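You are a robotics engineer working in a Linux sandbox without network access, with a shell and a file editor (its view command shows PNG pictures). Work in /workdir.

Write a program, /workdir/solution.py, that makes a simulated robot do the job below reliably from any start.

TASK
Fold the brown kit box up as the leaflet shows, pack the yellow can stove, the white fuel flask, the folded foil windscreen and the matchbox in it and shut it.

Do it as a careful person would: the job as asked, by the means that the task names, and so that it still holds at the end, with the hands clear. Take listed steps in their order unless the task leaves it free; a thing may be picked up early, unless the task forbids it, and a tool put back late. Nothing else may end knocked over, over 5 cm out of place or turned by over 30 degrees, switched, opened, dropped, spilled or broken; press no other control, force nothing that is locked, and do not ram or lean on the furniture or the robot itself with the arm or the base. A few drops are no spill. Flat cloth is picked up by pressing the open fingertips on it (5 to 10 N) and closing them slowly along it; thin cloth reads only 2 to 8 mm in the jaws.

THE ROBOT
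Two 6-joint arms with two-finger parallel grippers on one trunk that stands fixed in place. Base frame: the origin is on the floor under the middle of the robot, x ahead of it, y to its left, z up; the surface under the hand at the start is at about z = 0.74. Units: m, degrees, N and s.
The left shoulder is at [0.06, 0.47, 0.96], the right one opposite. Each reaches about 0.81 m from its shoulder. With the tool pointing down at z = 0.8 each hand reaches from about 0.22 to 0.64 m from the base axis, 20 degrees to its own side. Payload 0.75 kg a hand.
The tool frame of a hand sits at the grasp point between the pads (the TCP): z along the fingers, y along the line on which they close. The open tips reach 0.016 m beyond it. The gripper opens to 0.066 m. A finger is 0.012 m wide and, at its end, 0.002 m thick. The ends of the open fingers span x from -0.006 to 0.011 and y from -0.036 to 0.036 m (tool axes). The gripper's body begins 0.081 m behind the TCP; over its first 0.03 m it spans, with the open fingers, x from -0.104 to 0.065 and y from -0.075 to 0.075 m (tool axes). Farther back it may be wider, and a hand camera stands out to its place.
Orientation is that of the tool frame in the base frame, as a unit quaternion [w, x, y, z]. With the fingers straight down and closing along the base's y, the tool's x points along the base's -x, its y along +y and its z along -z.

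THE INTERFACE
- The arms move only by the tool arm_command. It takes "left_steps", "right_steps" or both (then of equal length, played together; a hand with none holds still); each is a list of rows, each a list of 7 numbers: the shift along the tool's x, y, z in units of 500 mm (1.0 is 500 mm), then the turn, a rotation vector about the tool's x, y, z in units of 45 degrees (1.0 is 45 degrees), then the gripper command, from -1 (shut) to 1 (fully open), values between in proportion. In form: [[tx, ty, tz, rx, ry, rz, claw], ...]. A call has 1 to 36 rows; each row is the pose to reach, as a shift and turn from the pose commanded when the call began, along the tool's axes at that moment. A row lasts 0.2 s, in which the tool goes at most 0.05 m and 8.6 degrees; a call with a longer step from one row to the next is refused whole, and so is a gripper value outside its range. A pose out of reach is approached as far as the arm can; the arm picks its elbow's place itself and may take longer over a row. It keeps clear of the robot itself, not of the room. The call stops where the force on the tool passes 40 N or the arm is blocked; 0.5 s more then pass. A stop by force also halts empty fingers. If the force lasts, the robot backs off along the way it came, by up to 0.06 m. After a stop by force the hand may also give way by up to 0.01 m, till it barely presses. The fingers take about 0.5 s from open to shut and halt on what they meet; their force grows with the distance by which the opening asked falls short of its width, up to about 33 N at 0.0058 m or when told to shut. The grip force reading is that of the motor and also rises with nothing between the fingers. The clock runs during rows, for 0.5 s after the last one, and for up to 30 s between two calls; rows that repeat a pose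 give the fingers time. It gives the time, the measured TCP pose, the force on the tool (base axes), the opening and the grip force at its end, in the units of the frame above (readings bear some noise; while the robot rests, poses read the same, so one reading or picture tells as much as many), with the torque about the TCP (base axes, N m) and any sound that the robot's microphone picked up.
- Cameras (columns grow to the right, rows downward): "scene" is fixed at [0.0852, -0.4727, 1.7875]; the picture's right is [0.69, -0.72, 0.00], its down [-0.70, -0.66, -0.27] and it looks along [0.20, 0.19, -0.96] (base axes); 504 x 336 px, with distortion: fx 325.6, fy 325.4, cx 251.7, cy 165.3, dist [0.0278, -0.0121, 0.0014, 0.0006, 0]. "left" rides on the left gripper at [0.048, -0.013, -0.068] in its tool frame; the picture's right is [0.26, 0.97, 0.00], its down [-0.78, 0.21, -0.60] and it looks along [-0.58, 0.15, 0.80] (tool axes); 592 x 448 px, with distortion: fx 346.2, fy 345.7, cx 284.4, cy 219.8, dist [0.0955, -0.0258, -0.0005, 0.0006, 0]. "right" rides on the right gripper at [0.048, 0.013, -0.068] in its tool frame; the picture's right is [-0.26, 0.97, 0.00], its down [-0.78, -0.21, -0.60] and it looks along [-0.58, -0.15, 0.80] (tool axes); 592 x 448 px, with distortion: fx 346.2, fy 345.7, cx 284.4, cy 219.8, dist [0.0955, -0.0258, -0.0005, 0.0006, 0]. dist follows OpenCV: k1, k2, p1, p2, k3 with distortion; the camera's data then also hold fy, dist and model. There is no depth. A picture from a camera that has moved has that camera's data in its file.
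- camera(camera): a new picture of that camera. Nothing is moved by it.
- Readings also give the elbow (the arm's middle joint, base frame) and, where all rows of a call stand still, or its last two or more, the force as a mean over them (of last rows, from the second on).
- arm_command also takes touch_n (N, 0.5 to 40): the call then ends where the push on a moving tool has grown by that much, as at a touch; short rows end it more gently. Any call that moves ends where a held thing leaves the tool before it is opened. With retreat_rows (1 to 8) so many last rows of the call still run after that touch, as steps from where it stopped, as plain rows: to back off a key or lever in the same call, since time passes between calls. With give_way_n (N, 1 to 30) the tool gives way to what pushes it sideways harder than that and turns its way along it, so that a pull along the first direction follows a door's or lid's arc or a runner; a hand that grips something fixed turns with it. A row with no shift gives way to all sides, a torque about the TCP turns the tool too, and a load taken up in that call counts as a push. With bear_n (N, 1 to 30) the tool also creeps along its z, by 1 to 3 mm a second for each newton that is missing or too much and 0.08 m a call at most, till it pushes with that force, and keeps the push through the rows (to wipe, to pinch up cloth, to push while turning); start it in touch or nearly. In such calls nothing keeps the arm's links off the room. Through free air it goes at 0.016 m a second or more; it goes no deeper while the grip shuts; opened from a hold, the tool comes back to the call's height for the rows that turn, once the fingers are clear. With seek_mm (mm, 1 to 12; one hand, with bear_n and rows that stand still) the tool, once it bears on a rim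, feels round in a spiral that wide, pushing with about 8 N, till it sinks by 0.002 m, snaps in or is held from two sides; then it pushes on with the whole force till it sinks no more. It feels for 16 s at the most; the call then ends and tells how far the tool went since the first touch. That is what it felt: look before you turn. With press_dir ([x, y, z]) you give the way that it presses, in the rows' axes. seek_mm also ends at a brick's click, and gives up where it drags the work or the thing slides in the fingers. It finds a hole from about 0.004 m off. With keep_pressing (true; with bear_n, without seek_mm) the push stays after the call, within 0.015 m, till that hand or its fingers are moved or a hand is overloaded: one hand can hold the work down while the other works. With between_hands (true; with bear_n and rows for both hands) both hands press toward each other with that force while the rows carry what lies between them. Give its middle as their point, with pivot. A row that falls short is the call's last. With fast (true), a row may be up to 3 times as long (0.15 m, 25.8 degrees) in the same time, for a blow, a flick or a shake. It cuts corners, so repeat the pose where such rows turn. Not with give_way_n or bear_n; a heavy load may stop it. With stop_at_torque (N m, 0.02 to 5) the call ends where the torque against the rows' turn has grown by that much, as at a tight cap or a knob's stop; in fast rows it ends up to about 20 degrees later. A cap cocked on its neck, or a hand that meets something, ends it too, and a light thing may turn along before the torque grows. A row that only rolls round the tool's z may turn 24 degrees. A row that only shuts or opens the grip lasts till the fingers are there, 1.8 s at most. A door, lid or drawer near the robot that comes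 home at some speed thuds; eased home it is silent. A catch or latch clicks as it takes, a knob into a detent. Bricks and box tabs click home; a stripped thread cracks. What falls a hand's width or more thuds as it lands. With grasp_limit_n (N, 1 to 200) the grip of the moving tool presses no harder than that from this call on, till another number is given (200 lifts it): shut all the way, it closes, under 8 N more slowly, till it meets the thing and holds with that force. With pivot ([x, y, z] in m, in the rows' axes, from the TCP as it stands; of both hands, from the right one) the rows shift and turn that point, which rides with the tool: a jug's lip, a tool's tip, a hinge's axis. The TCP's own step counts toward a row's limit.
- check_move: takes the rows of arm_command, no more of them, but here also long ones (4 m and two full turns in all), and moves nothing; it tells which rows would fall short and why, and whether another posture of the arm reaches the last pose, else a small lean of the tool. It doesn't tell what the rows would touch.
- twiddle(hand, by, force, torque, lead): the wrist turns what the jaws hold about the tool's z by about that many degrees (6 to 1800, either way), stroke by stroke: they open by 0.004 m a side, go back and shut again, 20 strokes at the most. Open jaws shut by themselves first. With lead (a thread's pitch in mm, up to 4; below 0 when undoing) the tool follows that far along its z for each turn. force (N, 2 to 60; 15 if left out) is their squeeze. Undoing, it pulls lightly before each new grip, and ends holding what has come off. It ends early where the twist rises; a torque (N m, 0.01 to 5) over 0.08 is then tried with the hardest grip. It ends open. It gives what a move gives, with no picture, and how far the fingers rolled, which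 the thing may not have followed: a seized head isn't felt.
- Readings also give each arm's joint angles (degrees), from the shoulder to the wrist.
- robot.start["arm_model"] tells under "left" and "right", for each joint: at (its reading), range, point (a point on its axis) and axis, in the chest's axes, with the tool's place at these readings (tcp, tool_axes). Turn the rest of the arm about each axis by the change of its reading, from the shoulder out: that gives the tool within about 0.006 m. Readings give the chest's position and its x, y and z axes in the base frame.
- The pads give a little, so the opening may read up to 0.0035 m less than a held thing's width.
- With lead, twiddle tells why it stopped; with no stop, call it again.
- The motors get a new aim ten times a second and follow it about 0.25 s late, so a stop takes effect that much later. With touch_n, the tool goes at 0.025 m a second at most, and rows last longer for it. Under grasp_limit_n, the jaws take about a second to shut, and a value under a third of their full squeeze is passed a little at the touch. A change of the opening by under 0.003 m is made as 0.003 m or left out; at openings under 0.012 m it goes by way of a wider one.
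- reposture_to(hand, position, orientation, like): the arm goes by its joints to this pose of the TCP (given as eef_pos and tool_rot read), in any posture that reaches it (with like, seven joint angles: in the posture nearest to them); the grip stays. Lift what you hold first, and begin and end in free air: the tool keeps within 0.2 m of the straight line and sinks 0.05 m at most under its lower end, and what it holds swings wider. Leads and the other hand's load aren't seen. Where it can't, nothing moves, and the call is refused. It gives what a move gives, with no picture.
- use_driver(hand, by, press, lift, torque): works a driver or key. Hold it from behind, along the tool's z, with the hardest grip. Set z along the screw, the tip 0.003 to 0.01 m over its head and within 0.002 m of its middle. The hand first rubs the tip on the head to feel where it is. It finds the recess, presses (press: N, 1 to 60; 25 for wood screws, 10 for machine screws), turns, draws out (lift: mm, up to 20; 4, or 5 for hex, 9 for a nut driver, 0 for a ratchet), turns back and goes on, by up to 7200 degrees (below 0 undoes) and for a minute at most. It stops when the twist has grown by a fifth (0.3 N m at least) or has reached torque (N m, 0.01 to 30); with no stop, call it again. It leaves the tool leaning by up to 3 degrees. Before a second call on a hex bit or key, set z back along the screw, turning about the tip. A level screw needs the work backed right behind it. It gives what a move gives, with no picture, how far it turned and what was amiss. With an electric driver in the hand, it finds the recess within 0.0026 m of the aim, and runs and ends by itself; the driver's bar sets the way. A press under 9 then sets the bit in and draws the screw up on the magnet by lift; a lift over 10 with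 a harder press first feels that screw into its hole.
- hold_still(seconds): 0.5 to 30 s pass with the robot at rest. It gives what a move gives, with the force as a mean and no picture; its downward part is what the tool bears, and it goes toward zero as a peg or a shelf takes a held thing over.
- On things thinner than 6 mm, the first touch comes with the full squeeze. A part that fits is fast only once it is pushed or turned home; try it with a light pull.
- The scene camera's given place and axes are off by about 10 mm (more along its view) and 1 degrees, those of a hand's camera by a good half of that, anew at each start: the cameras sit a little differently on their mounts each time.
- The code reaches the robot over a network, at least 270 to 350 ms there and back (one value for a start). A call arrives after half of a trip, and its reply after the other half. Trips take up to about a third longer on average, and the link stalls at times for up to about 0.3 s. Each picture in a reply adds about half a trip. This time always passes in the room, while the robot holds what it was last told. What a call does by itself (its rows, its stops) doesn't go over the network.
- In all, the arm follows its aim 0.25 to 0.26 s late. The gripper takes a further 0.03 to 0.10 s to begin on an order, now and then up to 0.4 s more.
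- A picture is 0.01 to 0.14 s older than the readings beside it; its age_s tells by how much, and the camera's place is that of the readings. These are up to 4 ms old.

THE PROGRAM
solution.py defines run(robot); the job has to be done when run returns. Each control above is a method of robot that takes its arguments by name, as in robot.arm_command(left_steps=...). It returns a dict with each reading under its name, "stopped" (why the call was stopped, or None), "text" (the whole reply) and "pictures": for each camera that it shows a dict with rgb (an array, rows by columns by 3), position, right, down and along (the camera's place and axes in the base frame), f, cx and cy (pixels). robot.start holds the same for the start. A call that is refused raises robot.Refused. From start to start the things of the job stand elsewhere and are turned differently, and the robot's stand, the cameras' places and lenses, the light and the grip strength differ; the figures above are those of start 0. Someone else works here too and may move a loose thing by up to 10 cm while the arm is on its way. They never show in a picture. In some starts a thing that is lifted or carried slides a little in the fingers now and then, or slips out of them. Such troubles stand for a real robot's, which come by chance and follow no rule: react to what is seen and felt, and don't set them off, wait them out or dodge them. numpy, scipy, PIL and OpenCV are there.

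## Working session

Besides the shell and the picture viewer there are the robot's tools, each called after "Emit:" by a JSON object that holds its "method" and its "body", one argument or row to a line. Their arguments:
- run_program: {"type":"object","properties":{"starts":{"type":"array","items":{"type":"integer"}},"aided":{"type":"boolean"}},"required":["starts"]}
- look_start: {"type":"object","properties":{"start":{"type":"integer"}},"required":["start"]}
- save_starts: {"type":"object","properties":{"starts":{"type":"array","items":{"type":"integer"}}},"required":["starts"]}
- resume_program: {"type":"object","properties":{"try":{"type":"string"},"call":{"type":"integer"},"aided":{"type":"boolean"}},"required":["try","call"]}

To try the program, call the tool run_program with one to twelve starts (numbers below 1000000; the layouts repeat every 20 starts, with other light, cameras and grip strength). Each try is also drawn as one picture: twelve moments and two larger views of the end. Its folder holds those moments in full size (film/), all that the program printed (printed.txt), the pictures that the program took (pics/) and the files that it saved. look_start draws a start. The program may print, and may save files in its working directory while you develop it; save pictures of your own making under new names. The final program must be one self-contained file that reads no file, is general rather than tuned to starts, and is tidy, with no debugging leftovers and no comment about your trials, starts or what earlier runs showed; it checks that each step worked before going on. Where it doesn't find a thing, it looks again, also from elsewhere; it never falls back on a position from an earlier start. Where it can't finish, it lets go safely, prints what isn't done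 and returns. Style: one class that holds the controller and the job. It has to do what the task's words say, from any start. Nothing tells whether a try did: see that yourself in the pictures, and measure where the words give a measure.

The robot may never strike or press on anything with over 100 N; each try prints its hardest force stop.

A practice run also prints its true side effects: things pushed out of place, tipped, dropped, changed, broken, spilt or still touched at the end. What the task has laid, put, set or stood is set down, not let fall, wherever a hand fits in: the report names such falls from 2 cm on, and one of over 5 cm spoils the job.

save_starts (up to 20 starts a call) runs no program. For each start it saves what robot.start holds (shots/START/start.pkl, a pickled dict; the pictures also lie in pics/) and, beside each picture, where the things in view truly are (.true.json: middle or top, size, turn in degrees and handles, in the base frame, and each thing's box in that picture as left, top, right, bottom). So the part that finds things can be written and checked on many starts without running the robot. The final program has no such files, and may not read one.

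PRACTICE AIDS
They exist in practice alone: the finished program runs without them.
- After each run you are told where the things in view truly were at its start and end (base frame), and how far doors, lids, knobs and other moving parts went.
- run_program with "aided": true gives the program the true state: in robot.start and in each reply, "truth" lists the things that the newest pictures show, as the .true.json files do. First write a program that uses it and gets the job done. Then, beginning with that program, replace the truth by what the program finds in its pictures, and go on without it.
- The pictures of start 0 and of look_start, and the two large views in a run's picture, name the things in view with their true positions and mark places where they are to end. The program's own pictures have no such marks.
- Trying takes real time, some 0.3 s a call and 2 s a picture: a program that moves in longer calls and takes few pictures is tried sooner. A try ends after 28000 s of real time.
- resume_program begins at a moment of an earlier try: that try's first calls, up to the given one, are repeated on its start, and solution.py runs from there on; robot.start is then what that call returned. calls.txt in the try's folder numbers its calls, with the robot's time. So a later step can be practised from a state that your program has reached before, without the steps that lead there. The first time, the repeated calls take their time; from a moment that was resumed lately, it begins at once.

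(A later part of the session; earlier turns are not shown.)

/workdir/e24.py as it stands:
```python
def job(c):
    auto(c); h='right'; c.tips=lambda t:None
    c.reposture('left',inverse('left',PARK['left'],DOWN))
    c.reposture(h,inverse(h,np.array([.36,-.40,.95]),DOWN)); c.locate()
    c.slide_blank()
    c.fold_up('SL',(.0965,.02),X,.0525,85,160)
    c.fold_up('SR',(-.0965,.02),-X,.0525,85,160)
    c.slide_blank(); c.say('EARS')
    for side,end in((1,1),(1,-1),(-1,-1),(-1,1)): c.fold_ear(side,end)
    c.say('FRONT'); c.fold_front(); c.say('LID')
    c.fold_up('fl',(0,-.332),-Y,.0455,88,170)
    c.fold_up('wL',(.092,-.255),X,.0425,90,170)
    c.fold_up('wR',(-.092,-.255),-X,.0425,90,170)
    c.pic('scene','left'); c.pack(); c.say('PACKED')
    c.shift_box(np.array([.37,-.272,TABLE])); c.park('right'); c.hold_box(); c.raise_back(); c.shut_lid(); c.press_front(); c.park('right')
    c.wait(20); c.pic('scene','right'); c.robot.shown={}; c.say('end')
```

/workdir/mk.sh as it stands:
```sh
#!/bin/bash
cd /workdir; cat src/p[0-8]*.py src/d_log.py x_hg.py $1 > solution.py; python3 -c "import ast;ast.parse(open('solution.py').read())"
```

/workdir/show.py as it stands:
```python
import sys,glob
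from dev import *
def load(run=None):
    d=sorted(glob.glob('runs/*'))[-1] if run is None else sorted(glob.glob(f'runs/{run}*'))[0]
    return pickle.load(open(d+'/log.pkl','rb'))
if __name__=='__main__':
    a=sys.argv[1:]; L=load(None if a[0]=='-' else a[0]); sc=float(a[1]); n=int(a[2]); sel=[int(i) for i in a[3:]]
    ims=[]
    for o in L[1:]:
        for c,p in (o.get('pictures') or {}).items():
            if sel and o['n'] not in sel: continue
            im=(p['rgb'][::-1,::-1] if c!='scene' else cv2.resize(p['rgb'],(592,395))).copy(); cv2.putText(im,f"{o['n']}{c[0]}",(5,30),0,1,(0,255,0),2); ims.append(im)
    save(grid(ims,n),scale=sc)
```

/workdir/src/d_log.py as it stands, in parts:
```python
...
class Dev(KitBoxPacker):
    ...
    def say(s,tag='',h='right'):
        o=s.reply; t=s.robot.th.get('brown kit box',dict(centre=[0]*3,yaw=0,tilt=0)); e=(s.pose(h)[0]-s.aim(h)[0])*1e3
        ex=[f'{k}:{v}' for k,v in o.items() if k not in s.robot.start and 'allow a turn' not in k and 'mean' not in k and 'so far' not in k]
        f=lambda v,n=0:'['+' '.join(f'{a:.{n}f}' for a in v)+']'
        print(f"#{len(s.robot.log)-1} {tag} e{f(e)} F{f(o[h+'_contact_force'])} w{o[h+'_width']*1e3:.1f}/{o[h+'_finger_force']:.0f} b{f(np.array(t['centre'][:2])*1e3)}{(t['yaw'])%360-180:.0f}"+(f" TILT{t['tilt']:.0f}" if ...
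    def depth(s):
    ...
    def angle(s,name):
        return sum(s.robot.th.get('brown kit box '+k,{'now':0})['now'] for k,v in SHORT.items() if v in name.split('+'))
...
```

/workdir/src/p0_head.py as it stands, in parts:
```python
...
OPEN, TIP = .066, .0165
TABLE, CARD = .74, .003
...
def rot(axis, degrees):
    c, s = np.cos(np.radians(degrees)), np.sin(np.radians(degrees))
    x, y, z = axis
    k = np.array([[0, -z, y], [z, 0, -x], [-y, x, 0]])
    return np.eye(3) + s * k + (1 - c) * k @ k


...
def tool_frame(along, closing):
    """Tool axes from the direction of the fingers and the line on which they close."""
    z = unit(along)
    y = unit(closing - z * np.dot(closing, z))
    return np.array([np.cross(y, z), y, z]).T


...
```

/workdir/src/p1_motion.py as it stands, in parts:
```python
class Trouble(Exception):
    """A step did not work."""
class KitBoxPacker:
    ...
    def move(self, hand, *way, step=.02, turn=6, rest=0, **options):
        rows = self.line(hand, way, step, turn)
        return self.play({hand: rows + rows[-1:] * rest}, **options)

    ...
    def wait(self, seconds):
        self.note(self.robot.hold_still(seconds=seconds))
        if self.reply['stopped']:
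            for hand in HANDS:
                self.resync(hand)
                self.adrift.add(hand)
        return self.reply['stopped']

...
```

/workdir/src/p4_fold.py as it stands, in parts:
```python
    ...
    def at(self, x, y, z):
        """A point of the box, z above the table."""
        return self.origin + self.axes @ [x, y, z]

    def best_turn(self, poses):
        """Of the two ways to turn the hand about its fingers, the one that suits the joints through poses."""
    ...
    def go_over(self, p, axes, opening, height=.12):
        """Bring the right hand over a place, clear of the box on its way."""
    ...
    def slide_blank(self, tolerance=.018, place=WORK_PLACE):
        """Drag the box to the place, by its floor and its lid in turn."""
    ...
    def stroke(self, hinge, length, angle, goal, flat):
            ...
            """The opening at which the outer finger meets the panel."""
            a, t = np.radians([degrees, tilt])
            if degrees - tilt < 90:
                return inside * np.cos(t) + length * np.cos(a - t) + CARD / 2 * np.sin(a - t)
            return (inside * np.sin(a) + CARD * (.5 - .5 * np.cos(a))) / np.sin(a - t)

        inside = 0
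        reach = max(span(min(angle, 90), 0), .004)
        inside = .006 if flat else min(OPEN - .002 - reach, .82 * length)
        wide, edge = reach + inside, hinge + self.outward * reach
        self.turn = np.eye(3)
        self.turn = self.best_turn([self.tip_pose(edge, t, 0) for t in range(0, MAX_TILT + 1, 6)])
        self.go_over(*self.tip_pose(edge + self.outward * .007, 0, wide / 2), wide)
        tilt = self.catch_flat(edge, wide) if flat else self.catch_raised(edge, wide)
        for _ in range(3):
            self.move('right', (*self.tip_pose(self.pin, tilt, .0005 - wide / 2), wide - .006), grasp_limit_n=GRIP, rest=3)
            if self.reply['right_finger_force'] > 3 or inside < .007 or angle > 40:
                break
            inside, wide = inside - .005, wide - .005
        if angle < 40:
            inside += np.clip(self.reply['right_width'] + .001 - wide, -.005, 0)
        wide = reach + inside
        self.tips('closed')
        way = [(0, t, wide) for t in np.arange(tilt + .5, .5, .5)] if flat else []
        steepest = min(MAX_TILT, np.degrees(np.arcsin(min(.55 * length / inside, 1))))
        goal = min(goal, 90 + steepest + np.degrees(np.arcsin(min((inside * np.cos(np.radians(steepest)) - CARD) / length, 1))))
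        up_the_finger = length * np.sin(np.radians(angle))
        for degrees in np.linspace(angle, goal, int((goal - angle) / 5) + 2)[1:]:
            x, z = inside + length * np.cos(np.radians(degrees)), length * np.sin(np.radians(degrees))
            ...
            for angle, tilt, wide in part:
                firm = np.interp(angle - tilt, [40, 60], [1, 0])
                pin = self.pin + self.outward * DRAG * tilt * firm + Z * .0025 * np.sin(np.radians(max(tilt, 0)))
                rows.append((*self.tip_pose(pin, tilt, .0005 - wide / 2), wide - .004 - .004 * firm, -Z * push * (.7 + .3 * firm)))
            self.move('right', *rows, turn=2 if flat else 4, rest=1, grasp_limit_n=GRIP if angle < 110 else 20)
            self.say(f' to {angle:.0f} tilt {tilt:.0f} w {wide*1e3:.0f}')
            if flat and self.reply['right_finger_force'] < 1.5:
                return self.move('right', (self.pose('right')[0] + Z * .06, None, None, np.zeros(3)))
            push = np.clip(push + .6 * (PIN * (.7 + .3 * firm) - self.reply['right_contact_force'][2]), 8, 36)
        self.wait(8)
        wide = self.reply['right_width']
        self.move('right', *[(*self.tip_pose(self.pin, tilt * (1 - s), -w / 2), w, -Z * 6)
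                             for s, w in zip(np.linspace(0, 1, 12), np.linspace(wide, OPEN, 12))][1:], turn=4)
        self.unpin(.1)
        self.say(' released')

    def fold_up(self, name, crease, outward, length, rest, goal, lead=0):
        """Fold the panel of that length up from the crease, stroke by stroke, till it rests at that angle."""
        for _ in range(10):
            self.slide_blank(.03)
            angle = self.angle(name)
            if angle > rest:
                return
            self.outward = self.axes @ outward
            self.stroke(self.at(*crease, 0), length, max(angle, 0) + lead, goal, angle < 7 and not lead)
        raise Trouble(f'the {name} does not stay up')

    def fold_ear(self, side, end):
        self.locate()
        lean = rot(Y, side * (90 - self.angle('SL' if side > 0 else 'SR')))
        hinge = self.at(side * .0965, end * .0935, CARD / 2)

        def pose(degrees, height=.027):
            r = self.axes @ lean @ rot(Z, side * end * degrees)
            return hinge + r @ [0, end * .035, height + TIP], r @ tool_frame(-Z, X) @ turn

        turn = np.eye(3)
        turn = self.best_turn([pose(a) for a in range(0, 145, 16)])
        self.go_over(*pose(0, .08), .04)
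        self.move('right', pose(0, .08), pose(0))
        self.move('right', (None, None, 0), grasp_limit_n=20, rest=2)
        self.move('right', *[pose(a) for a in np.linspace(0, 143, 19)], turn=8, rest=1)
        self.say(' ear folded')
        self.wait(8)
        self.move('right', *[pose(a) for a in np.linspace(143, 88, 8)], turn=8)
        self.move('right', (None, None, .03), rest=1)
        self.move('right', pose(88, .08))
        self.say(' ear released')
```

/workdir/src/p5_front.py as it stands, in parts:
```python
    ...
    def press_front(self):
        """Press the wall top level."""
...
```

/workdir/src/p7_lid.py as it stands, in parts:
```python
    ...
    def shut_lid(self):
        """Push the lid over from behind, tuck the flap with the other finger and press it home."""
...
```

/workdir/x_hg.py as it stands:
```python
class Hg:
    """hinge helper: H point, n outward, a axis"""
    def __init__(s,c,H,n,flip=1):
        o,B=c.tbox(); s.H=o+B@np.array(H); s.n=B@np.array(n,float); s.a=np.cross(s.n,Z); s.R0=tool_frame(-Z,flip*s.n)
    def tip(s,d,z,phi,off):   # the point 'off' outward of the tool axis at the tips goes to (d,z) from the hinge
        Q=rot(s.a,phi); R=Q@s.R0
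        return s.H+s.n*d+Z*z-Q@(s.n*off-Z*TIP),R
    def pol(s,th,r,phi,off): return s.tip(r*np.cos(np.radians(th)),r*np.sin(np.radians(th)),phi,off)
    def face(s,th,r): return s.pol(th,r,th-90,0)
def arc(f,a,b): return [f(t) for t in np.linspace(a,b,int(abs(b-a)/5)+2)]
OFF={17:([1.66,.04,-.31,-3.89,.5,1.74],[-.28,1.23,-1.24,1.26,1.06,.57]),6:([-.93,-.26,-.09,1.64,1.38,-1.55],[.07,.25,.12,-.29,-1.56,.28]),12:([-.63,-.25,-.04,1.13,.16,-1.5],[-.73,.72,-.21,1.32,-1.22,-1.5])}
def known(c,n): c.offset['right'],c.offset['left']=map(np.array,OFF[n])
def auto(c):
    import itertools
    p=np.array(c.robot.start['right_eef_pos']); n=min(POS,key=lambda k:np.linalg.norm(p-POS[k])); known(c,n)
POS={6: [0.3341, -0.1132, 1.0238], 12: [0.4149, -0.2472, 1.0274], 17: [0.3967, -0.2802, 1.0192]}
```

```bash
cd /workdir
grep -n "STOP\|stopped\|reach" runs/088*/out.txt | cut -c1-210 | head -30; sed -n 1,75p runs/088_start12/out.txt | cut -c1-150
```

```text
runs/088_start12/out.txt:19:#119  to 94 tilt 42 w 42 e[0 0 0] F[-4 -2 16] w39.9/0 b[402 -396]1 SL=91    right hand out of reach, approached as far as the arm can:row 1 (row 1: the arm can't take that pose from 
runs/088_start12/out.txt:28:#142  released e[0 0 0] F[-3 -2 10] w64.5/0 b[386 -397]2 SL=87 eLF=-9 eLB=-10    right hand out of reach, approached as far as the arm can:row 1 (row 1: the arm can't take that pose 
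runs/088_start12/out.txt:44:#215  to 139 tilt 42 w 11 e[0 0 0] F[2 -0 2] w12.3/2 b[432 -390]-2 SR=128   stopped in r stopped in row 4 (right hand):the held thing left the tool; the commanded pose is now the mea
runs/088_start12/out.txt:87:#405  to 165 tilt 42 w 16 e[0 0 0] F[-3 -0 8] w7.5/12 b[418 -404]2 I=150   stopped in r stopped in row 5 (right hand):the held thing left the tool; the commanded pose is now the meas
runs/088_start12/out.txt:113:#532 overfolded e[0 0 0] F[1 -0 -3] w41.1/12 b[422 -402]1 F=95 I=73 SR=72 SL=71 eRF=110 eLF=111   stopped in r stopped in row 27 (right hand):the held thing left the tool; the comma
runs/088_start12/out.txt:121:#578 roll 221 e[0 0 0] F[-1 -0 2] w38.4/0 b[418 -406]-1 F=60 SR=90 eRF=94 eLF=95   stopped in r stopped in row 5 (right hand):the force on the tool passed its limit at 44 N (the rea
runs/088_start12/out.txt:122:#579 roll 234 e[0 0 0] F[1 0 2] w38.4/0 b[420 -406]-1    stopped in r stopped in row 8 (right hand):the force on the tool passed its limit at 42 N (the readings are from after the s
runs/088_start12/out.txt:123:#580 roll 246 e[0 0 0] F[0 1 2] w32.4/0 b[421 -403]-1 eRF=91 eLF=92   stopped in r stopped in row 8 (right hand):the force on the tool passed its limit at 44 N (the readings are fro
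runs/088_start12/out.txt:124:#581 roll 258 e[0 0 0] F[-2 -0 3] w25.5/0 b[422 -400]-1 eRF=90 eLF=91   stopped in r stopped in row 8 (right hand):the force on the tool passed its limit at 41 N (the readings are f
runs/088_start12/out.txt:125:#582 roll 270 e[0 0 0] F[-2 -0 3] w17.7/0 b[423 -397]-1 F=59 eRF=88 eLF=90   stopped in r stopped in row 7 (right hand):the force on the tool passed its limit at 42 N (the readings 
runs/088_start12/out.txt:131:#601 [90, 45, 30, 30, 12] 10 e[0 0 0] F[6 1 3] w43.2/0 b[423 -403]-1    stopped in r stopped in row 12 (right hand):the force on the tool passed its limit at 40 N (the readings are 
runs/088_start12/out.txt:166:#759 slid e[0 0 0] F[7 -1 0] w0.0/0 b[402 -407]-3    stopped in r stopped in row 3 (right hand):the force on the tool passed its limit at 40 N (the readings are from after the stop)
runs/088_start12/out.txt:171:#783 roll 221 e[0 0 0] F[-1 -0 3] w41.4/0 b[419 -408]-2 F=55 eRF=97 eLF=98   stopped in r stopped in row 4 (right hand):the force on the tool passed its limit at 44 N (the readings 
runs/088_start12/out.txt:172:#784 roll 234 e[0 0 0] F[-3 -2 1] w38.1/0 b[420 -408]-2 eRF=92 eLF=93   stopped in r stopped in row 9 (right hand):the force on the tool passed its limit at 48 N (the readings are f
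runs/088_start12/out.txt:173:#785 roll 246 e[0 0 0] F[-1 -0 2] w32.4/0 b[421 -407]-2 eRF=88 eLF=90   stopped in r stopped in row 8 (right hand):the force on the tool passed its limit at 42 N (the readings are f
runs/088_start12/out.txt:174:#786 roll 258 e[0 0 0] F[1 0 2] w25.2/0 b[422 -404]-2    stopped in r stopped in row 8 (right hand):the force on the tool passed its limit at 42 N (the readings are from after the s
runs/088_start12/out.txt:175:#787 roll 270 e[0 0 0] F[-0 0 3] w17.4/0 b[423 -401]-2 F=54 eLF=88   stopped in r stopped in row 8 (right hand):the force on the tool passed its limit at 41 N (the readings are from
runs/088_start12/out.txt:181:#806 [90, 45, 30, 30, 12] 10 e[0 0 0] F[6 0 4] w43.2/0 b[421 -418]-2 T=18 SR=90 SL=90 eRF=93 eLF=93   stopped in r stopped in row 10 (right hand):the force on the tool passed its li
runs/088_start12/out.txt:190:#861 roll 221 e[0 0 0] F[-3 -1 4] w41.1/0 b[425 -399]-2 F=53 eRF=98 eLF=98   stopped in r stopped in row 5 (right hand):the force on the tool passed its limit at 46 N (the readings 
runs/088_start12/out.txt:191:#862 roll 234 e[0 0 0] F[-3 -1 2] w37.5/0 b[426 -400]-2 eRF=91 eLF=92   stopped in r stopped in row 9 (right hand):the force on the tool passed its limit at 53 N (the readings are f
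runs/088_start12/out.txt:192:#863 roll 246 e[0 0 0] F[-2 -1 2] w32.4/0 b[426 -400]-2 F=51 eRF=88 eLF=88   stopped in r stopped in row 9 (right hand):the force on the tool passed its limit at 40 N (the readings 
runs/088_start12/out.txt:193:#864 roll 258 e[0 0 0] F[-2 -1 2] w25.5/0 b[427 -399]-2    stopped in r stopped in row 8 (right hand):the force on the tool passed its limit at 42 N (the readings are from after the
runs/088_start12/out.txt:201:#887 [90, 55, 20, 30, 12] 10 e[0 0 0] F[8 -0 -1] w42.0/0 b[429 -495]5 SL=90   stopped in r stopped in row 3 (right hand):the force on the tool passed its limit at 40 N (the readings
runs/088_start17/out.txt:19:#91  to 134 tilt 42 w 20 e[0 0 0] F[1 -1 0] w15.2/2 b[413 -382]3 SL=129   stopped in r stopped in row 4 (right hand):the held thing left the tool; the commanded pose is now the measu
runs/088_start17/out.txt:24:#108  to 141 tilt 42 w 30 e[0 0 0] F[-1 -0 0] w25.3/2 b[401 -382]4 SL=135 eLF=-2 eLB=-2   stopped in r stopped in row 5 (right hand):the held thing left the tool; the commanded pose 
runs/088_start17/out.txt:26:#112  released e[0 0 0] F[-3 -2 5] w65.3/0 b[392 -382]5 SL=87    right hand out of reach, approached as far as the arm can:row 1 (row 1: the arm can't take that pose from this postur
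runs/088_start17/out.txt:47:#200  to 140 tilt 42 w 30 e[0 0 0] F[2 1 1] w25.3/2 b[420 -384]2 SR=137 eRF=-7 eRB=-7   stopped in r stopped in row 5 (right hand):the held thing left the tool; the commanded pose is
runs/088_start6/out.txt:13:#79  to 75 tilt 39 w 53 e[0 0 0] F[-6 -3 18] w49.0/3 b[392 -378]2 SL=64    right hand out of reach, approached as far as the arm can:row 2 (row 2: the arm can't take that pose from th
runs/088_start6/out.txt:16:#96  to 75 tilt 30 w 49 e[0 0 0] F[-11 -1 22] w43.5/2 b[381 -381]3 SL=82    right hand out of reach, approached as far as the arm can:row 4 (row 4: the arm can't take that pose from t
runs/088_start6/out.txt:17:#97  to 95 tilt 38 w 40 e[0 0 0] F[-3 -1 3] w41.0/1 b[383 -381]3 SL=87   stopped in r stopped in row 6 (right hand):the force on the tool passed its limit at 52 N (the readings are fr
#14 slid e[4 14 1] F[-7 10 19] w0.0/20 b[485 -368]-15    
#22 slid e[0 -1 -0] F[8 2 4] w0.0/20 b[439 -380]-11    
#30 slid e[-5 1 -0] F[-13 5 18] w0.0/20 b[452 -389]-9    
#38 slid e[2 -2 -0] F[8 0 3] w0.0/20 b[430 -387]-7    
#60  to 0 tilt -0 w 58 e[0 -0 0] F[11 2 24] w57.3/9 b[423 -388]-7 SL=2   
#61  to 15 tilt 13 w 58 e[-2 0 -1] F[12 1 21] w56.7/10 b[423 -388]-7 SL=16   
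#62  to 30 tilt 27 w 58 e[-8 0 -3] F[0 2 27] w48.0/0 b[423 -388]-7 SL=7   
#75  to 27 tilt 16 w 63 e[-4 -1 -1] F[8 2 18] w61.8/9 b[410 -390]-6 SL=26   
#76  to 41 tilt 28 w 62 e[-4 -1 -2] F[3 1 18] w56.4/6 b[409 -390]-6 SL=37   
#77  to 56 tilt 40 w 60 e[-1 -2 -1] F[5 -4 24] w52.8/5 b[409 -390]-6 SL=46   
#80  released e[-1 1 -7] F[1 1 -6] w64.8/0 b[403 -391]-5 SL=23   
#87 slid e[-7 -8 0] F[-13 0 16] w0.0/16 b[423 -390]-2    
#100  to 43 tilt 15 w 60 e[-2 -1 -1] F[9 2 20] w58.5/8 b[420 -391]-1 SL=42   
#101  to 57 tilt 27 w 58 e[-3 -1 -1] F[8 2 18] w53.7/6 b[420 -391]-1 SL=56   
#102  to 72 tilt 38 w 55 e[2 -1 -1] F[13 -1 15] w48.9/2 b[419 -391]-1 SL=65   
#105  released e[-1 -0 -6] F[1 1 -6] w64.2/0 b[405 -396]1 SL=35   
#117  to 55 tilt 16 w 52 e[-5 -1 -2] F[2 1 19] w45.3/1 b[402 -396]1 SL=72   
#118  to 74 tilt 31 w 49 e[-5 -2 -1] F[-10 -2 21] w42.6/1 b[402 -396]1 SL=88   
#119  to 94 tilt 42 w 42 e[0 0 0] F[-4 -2 16] w39.9/0 b[402 -396]1 SL=91    right hand out of reach, approached as far as the arm can:row 1 (row 1: th
#120  to 108 tilt 42 w 31 e[4 1 -1] F[16 0 25] w23.4/0 b[401 -396]1 SL=116   
#121  to 123 tilt 42 w 18 e[3 1 0] F[11 -2 22] w12.6/2 b[399 -396]1 SL=134   
#122  to 138 tilt 42 w 10 e[5 1 3] F[12 -1 20] w9.0/9 b[398 -396]1 SL=138 eLF=-4 eLB=-4   
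#125  released e[-6 1 -21] F[-1 -0 -5] w66.0/0 b[396 -396]1 SL=83   
#136  to 102 tilt 37 w 58 e[0 -1 1] F[3 -1 17] w54.6/0 b[393 -397]1 SL=106   
#137  to 121 tilt 42 w 43 e[0 -0 0] F[1 -0 21] w38.4/0 b[393 -397]1 SL=127   
#138  to 141 tilt 42 w 30 e[4 -0 2] F[8 -1 11] w26.4/5 b[393 -397]1 SL=139 eLF=-6 eLB=-6   
#139  to 160 tilt 42 w 20 e[7 0 6] F[10 -0 12] w18.3/7 b[390 -397]2 SL=143 eLF=-13 eLB=-13   
#142  released e[0 0 0] F[-3 -2 10] w64.5/0 b[386 -397]2 SL=87 eLF=-9 eLB=-10    right hand out of reach, approached as far as the arm can:row 1 (row 
#154 slid e[-6 -5 0] F[-13 -5 19] w0.0/20 b[416 -387]0    
#174  to 0 tilt -1 w 57 e[-0 1 -0] F[-7 -1 21] w56.1/10 b[421 -387]-1 SR=2   
#175  to 10 tilt 9 w 57 e[2 1 -0] F[-5 -2 21] w55.8/10 b[421 -387]-1 SR=12   
#176  to 29 tilt 27 w 57 e[6 0 -1] F[-6 -2 25] w54.6/9 b[421 -387]-1 SR=30   
#177  to 44 tilt 41 w 56 e[7 0 -2] F[-6 -1 26] w50.1/10 b[421 -387]-1 SR=42   
#180  released e[0 -1 -0] F[-0 -2 -5] w66.0/0 b[421 -388]-1 SR=20   
#191  to 40 tilt 15 w 62 e[6 -0 -0] F[-5 -1 21] w62.1/9 b[422 -388]-1 SR=39   
#192  to 59 tilt 30 w 59 e[7 -1 -0] F[-7 -2 25] w55.2/7 b[422 -388]-1 SR=57   
#193  to 73 tilt 41 w 56 e[5 -1 -2] F[-9 -1 28] w49.5/7 b[422 -388]-1 SR=66   
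#196  released e[0 0 -0] F[-0 -2 -4] w65.7/0 b[431 -390]-2 SR=36   
#210  to 55 tilt 15 w 53 e[8 -0 -1] F[-4 -1 18] w45.3/1 b[431 -390]-2 SR=73   
#211  to 75 tilt 30 w 49 e[9 -1 -2] F[-4 -2 25] w40.8/0 b[431 -390]-2 SR=91   
#212  to 94 tilt 42 w 42 e[7 -1 -2] F[-5 0 24] w34.5/0 b[431 -390]-2 SR=107   
#213  to 109 tilt 42 w 31 e[-1 -1 -1] F[-10 -2 20] w24.6/0 b[431 -390]-2 SR=116   
#214  to 124 tilt 42 w 18 e[-2 -1 -1] F[-4 0 16] w12.3/0 b[431 -390]-2 SR=131   
#215  to 139 tilt 42 w 11 e[0 0 0] F[2 -0 2] w12.3/2 b[432 -390]-2 SR=128   stopped in r stopped in row 4 (right hand):the held thing left the tool; t
#218  released e[3 1 3] F[-1 0 -7] w65.7/0 b[451 -392]-3 SR=75   
#226 slid e[2 -2 -0] F[9 1 4] w0.0/17 b[427 -388]-2    
#237  to 95 tilt 30 w 61 e[2 1 -1] F[-7 -1 16] w56.4/0 b[428 -388]-2 SR=96   
#238  to 115 tilt 42 w 49 e[2 1 -1] F[-10 -2 18] w42.9/0 b[428 -388]-2 SR=117   
#239  to 130 tilt 42 w 35 e[-1 1 -1] F[-8 0 17] w29.7/0 b[428 -388]-2 SR=131   
#240  to 145 tilt 42 w 28 e[-3 1 -0] F[-10 -2 18] w24.6/5 b[428 -388]-2 SR=138 eRF=-8 eRB=-8   
#241  to 160 tilt 42 w 20 e[-5 1 2] F[-15 -2 22] w20.1/10 b[428 -388]-2 SR=144 eRF=-14 eRB=-15   
#244  released e[1 -0 -1] F[1 -0 -5] w65.7/0 b[432 -389]-2 SR=88   
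#248 EARS e[1 -0 -1] F[1 -0 -5] w65.7/0 b[432 -389]-2    
#255  ear folded e[0 0 -3] F[-9 -2 2] w2.1/24 b[438 -393]1 SL=86 eLF=139   
#259  ear released e[1 -0 -6] F[-1 0 -5] w30.0/0 b[437 -396]2 eLF=82   
#266  ear folded e[-2 0 -3] F[-10 -1 3] w2.1/21 b[444 -382]-5 eLB=137   
#270  ear released e[-0 0 -5] F[-1 1 -5] w30.0/0 b[443 -381]-6 eLB=81   
#277  ear folded e[-2 0 -1] F[5 -1 -5] w2.1/22 b[398 -344]18 eRB=119   
#281  ear released e[-1 0 -1] F[0 -0 -5] w30.0/0 b[400 -343]19 eRB=63   
#288  ear folded e[-2 -1 -2] F[5 5 -5] w2.1/19 b[381 -374]5 eRF=129   
#292  ear released e[1 1 -0] F[0 -1 -5] w30.0/0 b[382 -372]5 eRF=74   
#292 FRONT e[1 1 -0] F[0 -1 -5] w30.0/0 b[382 -372]5    
#301 slid e[-5 7 0] F[-12 1 18] w0.0/20 b[413 -377]2    
#320  to 0 tilt -0 w 56 e[-0 1 -0] F[6 4 22] w54.9/9 b[413 -384]3 I=2   
#321  to 15 tilt 13 w 56 e[-1 -2 -1] F[6 4 19] w54.0/10 b[413 -384]3 T=5 I=10   
#322  to 30 tilt 27 w 55 e[-1 -6 -2] F[4 1 26] w48.6/0 b[413 -384]3    
#342  to 0 tilt -1 w 56 e[-1 -0 -1] F[6 5 21] w54.9/8 b[405 -395]4 I=2   
#343  to 10 tilt 9 w 56 e[-1 -2 -1] F[6 5 21] w54.6/10 b[405 -395]4 T=4 I=8   
#344  to 30 tilt 27 w 55 e[-1 -5 -2] F[1 1 35] w54.0/9 b[405 -395]4 T=9 I=19   
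#345  to 45 tilt 40 w 54 e[0 -8 -2] F[-6 -4 37] w52.8/8 b[405 -395]4 T=8 I=35   
#348  released e[4 -2 2] F[-1 0 -5] w66.0/0 b[406 -397]4 I=19   
#359  to 39 tilt 15 w 62 e[-4 -1 -1] F[1 4 10] w54.9/4 b[406 -402]4 T=6 I=31   
#360  to 59 tilt 29 w 59 e[-3 -2 -2] F[-0 1 29] w52.2/5 b[406 -402]4 T=9 I=44   
#361  to 74 tilt 41 w 55 e[-3 -1 -2] F[1 2 25] w48.0/4 b[406 -403]4 I=54   
#364  released e[-1 -1 -4] F[-1 0 -4] w65.7/0 b[403 -413]3 I=31   
```

```bash
cd /workdir && python3 - <<'E'
s=open('src/p4_fold.py').read()
s=s.replace("inside = .006 if flat else min(OPEN - .002 - reach, .82 * length)","inside = .006 if flat else max(min(OPEN - .002 - reach, .82 * length), .003)")
s=s.replace("            inside += np.clip(self.reply['right_width'] + .001 - wide, -.005, 0)","            inside = max(inside + np.clip(self.reply['right_width'] + .001 - wide, -.005, 0), .003)")
s=s.replace("self.reply['right_contact_force'][2]), 8, 36)","self.reply['right_contact_force'][2]), 8, 31)")
s=s.replace("self.slide_blank(.03)\n            angle","self.slide_blank(.022)\n            angle")
a=s.index("    def fold_ear")
s=s[:a]+'''    def fold_ear(self, side, end):
        """Take an ear by its faces and turn it in, well past square; bearing on it keeps the box from turning along."""
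        name = 'e' + ('L' if side > 0 else 'R') + ('F' if end > 0 else 'B')

        def pose(degrees, height=.027):
            r = self.axes @ lean @ rot(Z, side * end * degrees)
            return hinge + r @ [0, end * .035, height + TIP], r @ tool_frame(-Z, X) @ turn

        for _ in range(4):
            self.slide_blank(.022)
            start = self.angle(name)
            if start > 72:
                return
            lean = rot(Y, side * (90 - self.angle('SL' if side > 0 else 'SR')))
            hinge, turn = self.at(side * .0965, end * .0935, CARD / 2), np.eye(3)
            turn = self.best_turn([pose(a) for a in np.linspace(start, 145, 9)])
            self.go_over(*pose(start, .08), .04)
            self.move('right', pose(start, .08), pose(start))
            self.move('right', (None, None, 0), grasp_limit_n=20, rest=2)
            self.move('right', (None, None, None, -Z * 6), *[pose(a) for a in np.linspace(start, 145, 19)], turn=8, rest=1)
            self.say(' ear folded')
            self.wait(8)
            self.move('right', *[pose(a) for a in np.linspace(145, 90, 8)], (None, None, None, np.zeros(3)), turn=8)
            self.move('right', (None, None, .03), rest=1)
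            self.move('right', pose(90, .08))
            self.say(' ear released')
        raise Trouble('an ear does not stay folded in')
'''
open('src/p4_fold.py','w').write(s)
s=open('e24.py').read()
s=s.replace("(.0965,.02),X","(.0965,.065),X").replace("c.shut_lid(); c.press_front();","c.shut_lid();")
open('e24.py','w').write(s)
s=open('src/d_log.py').read()
s=s.replace("""(o['stopped'] or '')[:12],*ex""","""*[x[-110:][:75] for x in ex]""")
open('src/d_log.py','w').write(s)
E
./mk.sh e24.py
```

```text
(no output)
```

Emit:
{"method": "run_program", "body": {
  "starts": [17,6,12],
  "aided": true
}}

```text
start 17: the program ran to its end; ended at 1274 s after 658 calls; force stops 2, the hardest at 40 N; side effects: kit box roll is still touched; kit box inner is still touched; kit box left front ear is still touched; picture: runs/097_start17/film.png
truly, at the start (base frame, m): brown kit box middle [0.409, -0.329, 0.741], turned -179.0 degrees; yellow can stove middle [0.402, -0.044, 0.772], turned 110.0 degrees; brown kit box inside top [0.409, -0.331, 0.743], turned -179.0 degrees; white fuel flask middle [0.473, 0.025, 0.761], turned 110.0 degrees; folded foil windscreen middle [0.553, 0.054, 0.758], turned 110.0 degrees; matchbox middle [0.373, 0.036, 0.757], turned -160.0 degrees; brown kit box front wall middle [0.407, -0.206, 0.741], turned to -0.0 degrees (shut 90.0, open 0.0); brown kit box wall top middle [0.406, -0.176, 0.741], turned to -0.0 degrees (shut 90.0, open 0.0); brown kit box right side middle [0.286, -0.331, 0.741], turned to 0.0 degrees (shut 90.0, open 0.0); brown kit box inner wall middle [0.405, -0.146, 0.741], turned to -0.0 degrees (shut 90.0, open 0.0); brown kit box right front ear middle [0.284, -0.209, 0.741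], turned to -0.0 degrees (shut 90.0, open 0.0); brown kit box left side middle [0.532, -0.326, 0.741], turned to 0.0 degrees (shut 90.0, open 0.0); brown kit box left front ear middle [0.53, -0.204, 0.741], turned to -0.0 degrees (shut 90.0, open 0.0); brown kit box back wall middle [0.412, -0.452, 0.741], turned to -0.0 degrees (shut 90.0, open 0.0); brown kit box right back ear middle [0.289, -0.454, 0.741], turned to 0.0 degrees (shut 90.0, open 0.0); brown kit box left back ear middle [0.535, -0.449, 0.741], turned to 0.0 degrees (shut 90.0, open 0.0)
truly, at the end (base frame, m): brown kit box middle [0.388, -0.361, 0.742], turned -175.0 degrees; yellow can stove middle [0.402, -0.044, 0.772], turned 110.0 degrees; brown kit box inside top [0.388, -0.362, 0.743], turned -175.0 degrees; white fuel flask middle [0.473, 0.025, 0.761], turned 110.0 degrees; folded foil windscreen middle [0.553, 0.054, 0.758], turned 110.0 degrees; matchbox middle [0.373, 0.036, 0.757], turned -160.0 degrees; brown kit box wall top middle [0.376, -0.235, 0.79], turned to 1.0 degrees (shut 90.0, open 0.0); brown kit box front wall middle [0.378, -0.251, 0.764], turned to 58.4 degrees (shut 90.0, open 0.0); brown kit box inner wall middle [0.378, -0.257, 0.805], turned to 93.2 degrees (shut 90.0, open 0.0); brown kit box left side middle [0.491, -0.351, 0.767], turned to 75.2 degrees (shut 90.0, open 0.0); brown kit box right front ear middle [0.308, -0.271, 0.772], turned to 82.8 degrees (shut 90.0, open 0.0); brown kit box right side middle [0.288, -0.37, 0.768], turned to 81.8 degrees (shut 90.0, open 0.0); brown kit box left back ear middle [0.472, -0.45, 0.775], turned to 82.6 degrees (shut 90.0, open 0.0); brown kit box back wall middle [0.4, -0.484, 0.742], turned to -0.0 degrees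 (shut 90.0, open 0.0); brown kit box right back ear middle [0.326, -0.464, 0.772], turned to 82.7 degrees (shut 90.0, open 0.0); kit goods board middle [0.468, 0.023, 0.75], turned 110.0 degrees
truly, parts that move: brown kit box front wall turns from 90 (shut) to 0 (open) degrees: -0 at the start, -0.1 to 93.5 on the way, 58.4 at the end; brown kit box wall top turns from 90 (shut) to 0 (open) degrees: -0 at the start, -0.1 to 10.5 on the way, 1 at the end; brown kit box right side turns from 90 (shut) to 0 (open) degrees: 0 at the start, 0 to 147 on the way, 81.8 at the end; brown kit box inner wall turns from 90 (shut) to 0 (open) degrees: -0 at the start, -0.1 to 155.4 on the way, 93.2 at the end; brown kit box right front ear turns from 90 (shut) to 0 (open) degrees: -0 at the start, -25.6 to 137.7 on the way, 82.8 at the end; brown kit box left side turns from 90 (shut) to 0 (open) degrees: 0 at the start, 0 to 146.5 on the way, 75.2 at the end; brown kit box left front ear turns from 90 (shut) to 0 (open) degrees: -0 at the start, -23.8 to 137.4 on the way, 78.9 at the end; brown kit box back wall turns from 90 (shut) to 0 (open) degrees: -0 at the start, -0.5 to 0.3 on the way, -0 at the end
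TROUBLE a move is beyond the reach of the left arm

start 6: the program ran to its end; ended at 2385 s after 1219 calls; force stops 2, the hardest at 48 N; side effects: kit box flap is still touched; picture: runs/097_start6/film.png
truly, at the start (base frame, m): brown kit box middle [0.315, -0.181, 0.741], turned -174.0 degrees; yellow can stove middle [0.43, 0.078, 0.772], turned 160.0 degrees; brown kit box inside top [0.315, -0.183, 0.743], turned -174.0 degrees; white fuel flask middle [0.424, 0.177, 0.761], turned 160.0 degrees; folded foil windscreen middle [0.453, 0.256, 0.758], turned 160.0 degrees; matchbox middle [0.35, 0.108, 0.757], turned -110.0 degrees; kit goods board middle [0.422, 0.172, 0.75], turned 160.0 degrees; brown kit box front wall middle [0.302, -0.059, 0.741], turned to -0.0 degrees (shut 90.0, open 0.0); brown kit box wall top middle [0.298, -0.029, 0.741], turned to -0.0 degrees (shut 90.0, open 0.0); brown kit box left side middle [0.438, -0.168, 0.741], turned to 0.0 degrees (shut 90.0, open 0.0); brown kit box left front ear middle [0.424, -0.046, 0.741], turned to -0.0 degrees (shut 90.0, open 0.0); brown kit box inner wall middle [0.295, 0.0, 0.741], turned to -0.0 degrees (shut 90.0, open 0.0); brown kit box right side middle [0.193, -0.195, 0.741], turned to 0.0 degrees (shut 90.0, open 0.0); brown kit box right front ear middle [0.179, -0.073, 0.741], turned to -0.0 degrees (shut 90.0, open 0.0); brown kit box back wall middle [0.329, -0.304, 0.741], turned to -0.0 degrees (shut 90.0, open 0.0); brown kit box left back ear middle [0.451, -0.29, 0.741], turned to 0.0 degrees (shut 90.0, open 0.0)
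truly, at the end (base frame, m): brown kit box middle [0.379, -0.281, 0.741], turned -179.0 degrees; yellow can stove middle [0.331, -0.322, 0.766], turned 34.0 degrees; brown kit box inside top [0.379, -0.283, 0.743], turned -179.0 degrees; white fuel flask middle [0.415, -0.319, 0.755], turned -179.0 degrees; folded foil windscreen middle [0.413, -0.238, 0.752], turned -179.0 degrees; matchbox middle [0.323, -0.242, 0.751], turned -179.0 degrees; brown kit box lid flap middle [0.382, -0.519, 0.933], turned to 66.2 degrees (shut 90.0, open 0.0); brown kit box lid middle [0.382, -0.478, 0.84], turned to 29.5 degrees (shut 90.0, open 0.0); brown kit box right lid wing middle [0.292, -0.464, 0.854], turned to 98.0 degrees (shut 90.0, open 0.0); brown kit box left lid wing middle [0.473, -0.462, 0.854], turned to 90.3 degrees (shut 90.0, open 0.0); brown kit box right back ear middle [0.313, -0.379, 0.769], turned to 82.3 degrees (shut 90.0, open 0.0); brown kit box back wall middle [0.381, -0.402, 0.753], turned to 25.6 degrees (shut 90.0, open 0.0); brown kit box left back ear middle [0.448, -0.377, 0.769], turned to 83.1 degrees (shut 90.0, open 0.0); kit goods board middle [0.422, 0.172, 0.75], turned 160.0 degrees; brown kit box right side middle [0.282, -0.282, 0.768], turned to 89.0 degrees (shut 90.0, open 0.0); brown kit box left side middle [0.476, -0.28, 0.768], turned to 89.0 degrees (shut 90.0, open 0.0)
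truly, parts that move: brown kit box front wall turns from 90 (shut) to 0 (open) degrees: -0 at the start, -0.1 to 92.3 on the way, 89.5 at the end; brown kit box wall top turns from 90 (shut) to 0 (open) degrees: -0 at the start, -0 to 86.4 on the way, 86.3 at the end; brown kit box left side turns from 90 (shut) to 0 (open) degrees: 0 at the start, 0 to 143.2 on the way, 89 at the end; brown kit box left front ear turns from 90 (shut) to 0 (open) degrees: -0 at the start, -14.9 to 141.1 on the way, 104.1 at the end; brown kit box inner wall turns from 90 (shut) to 0 (open) degrees: -0 at the start, -0 to 152.2 on the way, 92.9 at the end; brown kit box right side turns from 90 (shut) to 0 (open) degrees: 0 at the start, 0 to 148.5 on the way, 89 at the end; brown kit box right front ear turns from 90 (shut) to 0 (open) degrees: -0 at the start, -28.9 to 136.2 on the way, 89.6 at the end; brown kit box back wall turns from 90 (shut) to 0 (open) degrees: -0 at the start, -3.5 to 90.5 on the way, 25.6 at the end

start 12: the program ran to its end; ended at 2835 s after 1452 calls; force stops 4, the hardest at 46 N; side effects: none; picture: runs/097_start12/film.png
truly, at the start (base frame, m): brown kit box middle [0.474, -0.259, 0.741], turned 157.0 degrees; yellow can stove middle [0.599, 0.075, 0.772], turned -105.0 degrees; brown kit box inside top [0.473, -0.261, 0.743], turned 157.0 degrees; white fuel flask middle [0.501, 0.06, 0.761], turned -105.0 degrees; folded foil windscreen middle [0.419, 0.083, 0.758], turned -105.0 degrees; matchbox middle [0.576, -0.007, 0.757], turned -15.0 degrees; brown kit box right side middle [0.36, -0.212, 0.741], turned to 0.0 degrees (shut 90.0, open 0.0); brown kit box back wall middle [0.426, -0.373, 0.741], turned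 to -0.0 degrees (shut 90.0, open 0.0); brown kit box right back ear middle [0.313, -0.325, 0.741], turned to 0.0 degrees (shut 90.0, open 0.0); brown kit box front wall middle [0.521, -0.146, 0.741], turned to -0.0 degrees (shut 90.0, open 0.0); brown kit box right front ear middle [0.408, -0.099, 0.741], turned to -0.0 degrees (shut 90.0, open 0.0); kit goods board middle [0.506, 0.059, 0.75], turned -105.0 degrees; brown kit box wall top middle [0.533, -0.118, 0.741], turned to -0.0 degrees (shut 90.0, open 0.0); brown kit box left side middle [0.587, -0.307, 0.741], turned to 0.0 degrees (shut 90.0, open 0.0); brown kit box inner wall middle [0.544, -0.091, 0.741], turned to -0.0 degrees (shut 90.0, open 0.0); brown kit box left back ear middle [0.539, -0.42, 0.741], turned to 0.0 degrees (shut 90.0, open 0.0)
truly, at the end (base frame, m): brown kit box middle [0.429, -0.383, 0.742], turned -179.0 degrees; yellow can stove middle [0.599, 0.075, 0.772], turned -105.0 degrees; brown kit box inside top [0.429, -0.385, 0.743], turned -179.0 degrees; white fuel flask middle [0.468, -0.421, 0.755], turned 180.0 degrees; folded foil windscreen middle [0.455, -0.342, 0.752], turned 1.0 degrees; matchbox middle [0.57, -0.039, 0.757], turned -19.0 degrees; brown kit box right back ear middle [0.363, -0.481, 0.768], turned to 82.7 degrees (shut 90.0, open 0.0); brown kit box right side middle [0.332, -0.385, 0.768], turned to 89.4 degrees (shut 90.0, open 0.0); brown kit box back wall middle [0.431, -0.507, 0.742], turned to -0.0 degrees (shut 90.0, open 0.0); brown kit box left back ear middle [0.498, -0.479, 0.768], turned to 81.8 degrees (shut 90.0, open 0.0); brown kit box wall top middle [0.427, -0.29, 0.795], turned to 84.7 degrees (shut 90.0, open 0.0); brown kit box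 right lid wing middle [0.342, -0.63, 0.762], turned to 91.6 degrees (shut 90.0, open 0.0); brown kit box inner wall middle [0.427, -0.294, 0.769], turned to 94.5 degrees (shut 90.0, open 0.0); brown kit box left side middle [0.526, -0.382, 0.768], turned to 89.3 degrees (shut 90.0, open 0.0); brown kit box front wall middle [0.427, -0.286, 0.768], turned to 89.5 degrees (shut 90.0, open 0.0); brown kit box lid middle [0.433, -0.625, 0.741], turned to 0.0 degrees (shut 90.0, open 0.0)
truly, parts that move: brown kit box right side turns from 90 (shut) to 0 (open) degrees: 0 at the start, -0.1 to 148 on the way, 89.4 at the end; brown kit box back wall turns from 90 (shut) to 0 (open) degrees: -0 at the start, -3.4 to 0.7 on the way, -0 at the end; brown kit box right back ear turns from 90 (shut) to 0 (open) degrees: 0 at the start, -27.8 to 141.5 on the way, 82.7 at the end; brown kit box front wall turns from 90 (shut) to 0 (open) degrees: -0 at the start, -0.1 to 90.6 on the way, 89.5 at the end; brown kit box right front ear turns from 90 (shut) to 0 (open) degrees: -0 at the start, -27.8 to 133.8 on the way, 89.6 at the end; brown kit box wall top turns from 90 (shut) to 0 (open) degrees: -0 at the start, -0 to 86.2 on the way, 84.7 at the end; brown kit box left side turns from 90 (shut) to 0 (open) degrees: 0 at the start, 0 to 147.3 on the way, 89.3 at the end; brown kit box inner wall turns from 90 (shut) to 0 (open) degrees: -0 at the start, -0.2 to 155 on the way, 94.5 at the end
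TROUBLE the matchbox is out of reach
```

```bash
cd /workdir
echo S17; grep -n "FRONT" runs/097_start17/out.txt | cut -c1-60; tail -22 runs/097_start17/out.txt | cut -c1-170; echo S6; sed -n '/PACKED/,$p' runs/097_start6/out.txt | cut -c1-170; echo; grep -h "limit\|as far\|posture" runs/097_start{6,12}/out.txt | cut -c1-200
```

```text
S17
60:#295 FRONT e[-0 -0 -3] F[0 -0 -6] w0.0/6 b[416 -391]0   
#537 thumb 10 e[3 -2 9] F[2 -4 12] w0.0/25 b[377 -305]0 I=102  
#540 unpinned 36 e[10 11 19] F[-0 -0 -6] w66.0/0 b[388 -305]6 F=62 I=104 eRF=83  
#543 over e[9 11 22] F[-7 -8 2] w45.3/0 b[389 -305]6 eLF=83  
#546 swept 30 e[9 10 25] F[4 4 5] w38.4/2 b[389 -305]6 I=105  
#549 swept 60 e[10 17 24] F[-2 -2 3] w23.9/0 b[392 -336]6 F=30 I=102 SL=82 eRF=81 eLF=81  
#552 swept 90 e[10 12 22] F[-7 -6 2] w6.2/0 b[392 -337]6   
#553 squeezed e[11 12 23] F[-8 -5 1] w0.0/6 b[392 -337]6 F=28  
#553  e[1 10 -23] F[-0 0 3] w0.0/26 b[392 -337]6   
#556 eased e[10 12 22] F[-5 -5 2] w0.0/0 b[392 -339]7 F=34 I=94  
#558 thumb 32 e[-4 25 -47] F[-2 5 20] w0.0/26 b[392 -339]7   
#560 thumb 40 e[-4 25 -47] F[2 -3 25] w0.0/26 b[392 -339]7   
#562 thumb 48 e[-4 25 -47] F[5 -11 28] w0.0/26 b[392 -339]7   
#564 thumb 55 e[-4 26 -47] F[4 -9 30] w0.0/26 b[392 -339]7   
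#566 thumb 57 e[-4 26 -47] F[4 -10 30] w0.0/26 b[392 -339]7   
#572 latched? e[6 11 20] F[1 1 -5] w29.9/0 b[393 -343]7 F=43  
#583 slid e[0 16 -2] F[-6 2 4] w0.0/6 b[392 -341]7   
#596 slid e[-2 18 -3] F[7 -1 -5] w0.0/6 b[392 -340]7   
#608 slid e[1 17 -1] F[-5 3 4] w0.0/6 b[392 -340]7   
#620 slid e[1 17 -1] F[-6 2 3] w0.0/7 b[391 -339]6   
#632 slid e[1 17 -2] F[-5 2 3] w0.0/6 b[391 -339]6   
#644 slid e[1 17 -2] F[-5 3 2] w0.0/6 b[390 -333]6   
#658 stood e[-1 4 1] F[0 1 8] w40.7/4 b[388 -361]5 F=58 SL=75 eRF=83  
S6
#1144 PACKED e[0 -1 -3] F[-0 -1 -6] w51.8/0 b[429 -376]0   
#1153 shifted e[-1 -1 -4] F[-1 -1 -6] w33.9/0 b[371 -276]0 T=80 I=99  
#1164 holding e[4 -0 4] F[-3 9 13] w1.9/24 b[372 -276]0   
#1171 raised 40 e[-0 -2 -1] F[-5 -2 0] w2.2/12 b[372 -276]0 B=18 L=24 fl=92 F~93 z1 
#1173 raised 76 e[-0 -2 -1] F[-8 -7 -2] w2.2/12 b[372 -276]0 SR=89 SL=89 eRB=86 B=50 L=27 fl=61 F~93 z-1 
#1175 raised 112 e[-0 -2 -0] F[-8 -10 1] w2.6/12 b[373 -276]0 eLB=89 B=84 fl=29 F~93 z-1 
#1180 released e[1 -1 -2] F[-0 -1 -5] w30.4/0 b[373 -276]1 eRB=84 B=36 L=10 fl=71 F~93 z-1 
#1185 behind e[-0 -2 0] F[2 -2 4] w0.0/6 b[373 -276]0 eLB=84 fl=76 F~93 z-1 
#1187 B up e[2 -3 -1] F[2 -2 3] w0.0/7 b[373 -276]0 L=39 fl=71 F~93 z1 
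#1189 54 e[3 -3 -0] F[-5 -4 3] w0.0/6 b[373 -276]0 B=90 L=53 F~93 z-1 
#1192 forked e[1 -1 0] F[-7 -7 1] w63.7/0 b[373 -276]0   
#1195 tucked e[-0 4 1] F[-6 -6 1] w30.4/0 b[373 -276]0 L=63 fl=105  
#1199 left off e[1 4 0] F[-3 -2 2] w29.8/1 b[373 -277]0 fl=102  
#1201 65 e[1 1 -0] F[-6 -8 2] w29.8/1 b[373 -283]0 L=71 fl=98  
#1203 74 e[0 1 -0] F[-8 -9 2] w26.2/1 b[373 -288]1 L=79 fl=92  
#1205 78 e[1 -0 7] F[-9 -11 12] w28.5/6 b[373 -289]1 B=86 fl=91  
#1207 81 e[1 -1 14] F[-11 -11 19] w30.1/10 b[373 -289]1   
#1209 level e[5 -1 16] F[-1 -1 21] w41.3/2 b[377 -288]1 L=78  
#1211 down e[0 0 0] F[-3 -1 2] w17.6/0 b[379 -281]1 T=86 I=93 L=80 fl=90   ol passed its limit at 42 N (the readings are from after the stop); the com
#1215 off e[1 1 3] F[0 -0 -5] w17.3/0 b[379 -281]1 eLB=86 L=46 fl=71  
#1219 end e[-2 2 2] F[5 0 -0] w65.6/0 b[379 -281]1 SR=89 SL=89 eRB=82 eLB=83 B=26 L=30 wL=90 wR=98 fl=66  

#1211 down e[0 0 0] F[-3 -1 2] w17.6/0 b[379 -281]1 T=86 I=93 L=80 fl=90   ol passed its limit at 42 N (the readings are from after the stop); the com
```

```bash
cd /workdir && tail -36 runs/097_start17/out.txt | head -15 | cut -c1-200; python3 - <<'E'
from show import *
L=load('097_start17')
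for o in L:
    if o.get('stopped') or any('out of reach' in k for k in o): print(o['n'],o['call'],o.get('stopped'),[o[k] for k in o if 'out of reach' in k])
E
```

```text
#444 slid e[0 -7 0] F[-6 -5 8] w0.0/15 b[418 -389]0   
#457  to 29 tilt 13 w 64 e[-3 -4 -1] F[3 4 20] w62.1/8 b[418 -394]0 F=26  
#458  to 43 tilt 27 w 63 e[-2 -6 -1] F[-5 -0 32] w61.0/8 b[418 -394]0 F=40 SR=86  
#459  to 58 tilt 40 w 62 e[-2 -5 -2] F[-6 -1 27] w55.4/10 b[418 -394]0 F=51 SR=85 SL=84 eRF=83  
#462  released e[-1 -1 -4] F[0 0 -5] w66.0/0 b[418 -396]0 F=27 eRF=82  
#473  to 44 tilt 13 w 58 e[-4 -8 -1] F[-2 -2 18] w50.8/3 b[418 -399]0 F=59 SR=84 eRF=84 eLF=84  
#474  to 58 tilt 26 w 57 e[-3 -10 -2] F[-6 -5 32] w49.2/0 b[418 -399]0 F=72 SL=82 eRF=86 eLF=86  
#475  to 73 tilt 39 w 56 e[-2 -13 -3] F[-5 -8 29] w46.0/0 b[418 -398]0 F=86 eRF=89 eLF=89  
#478  released e[-0 -0 -4] F[1 0 -4] w65.8/0 b[419 -399]0 F=48 eRF=82 eLF=82  
#489 slid e[8 -9 1] F[5 -6 13] w0.0/0 b[389 -305]2 F=46  
#501 slid e[0 -5 1] F[6 -5 5] w0.0/1 b[381 -285]0   
#511 slid e[2 -5 1] F[2 -3 6] w0.0/0 b[378 -280]1   
#526 stood e[-2 -1 -1] F[2 4 20] w43.2/3 b[378 -282]1 F=94 T=4 I=89 SR=81 SL=81  
#534 thumb on e[3 -3 13] F[-5 16 5] w0.0/26 b[377 -305]0 F=70 T=2 I=92 eRF=86  
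#537 thumb 10 e[3 -2 9] F[2 -4 12] w0.0/25 b[377 -305]0 I=102  
204 arm_command stopped in row 5 (right hand): the held thing left the tool; the commanded pose is now the measured one []
317 arm_command stopped in row 10 (right hand): the force on the tool passed its limit at 40 N (the readings are from after the stop); the commanded pose is now the measured one []
429 arm_command stopped in row 7 (right hand): the force on the tool passed its limit at 40 N (the readings are from after the stop); the commanded pose is now the measured one []
527 arm_command stopped in row 6 (right hand): the held thing left the tool; the commanded pose is now the measured one []
```

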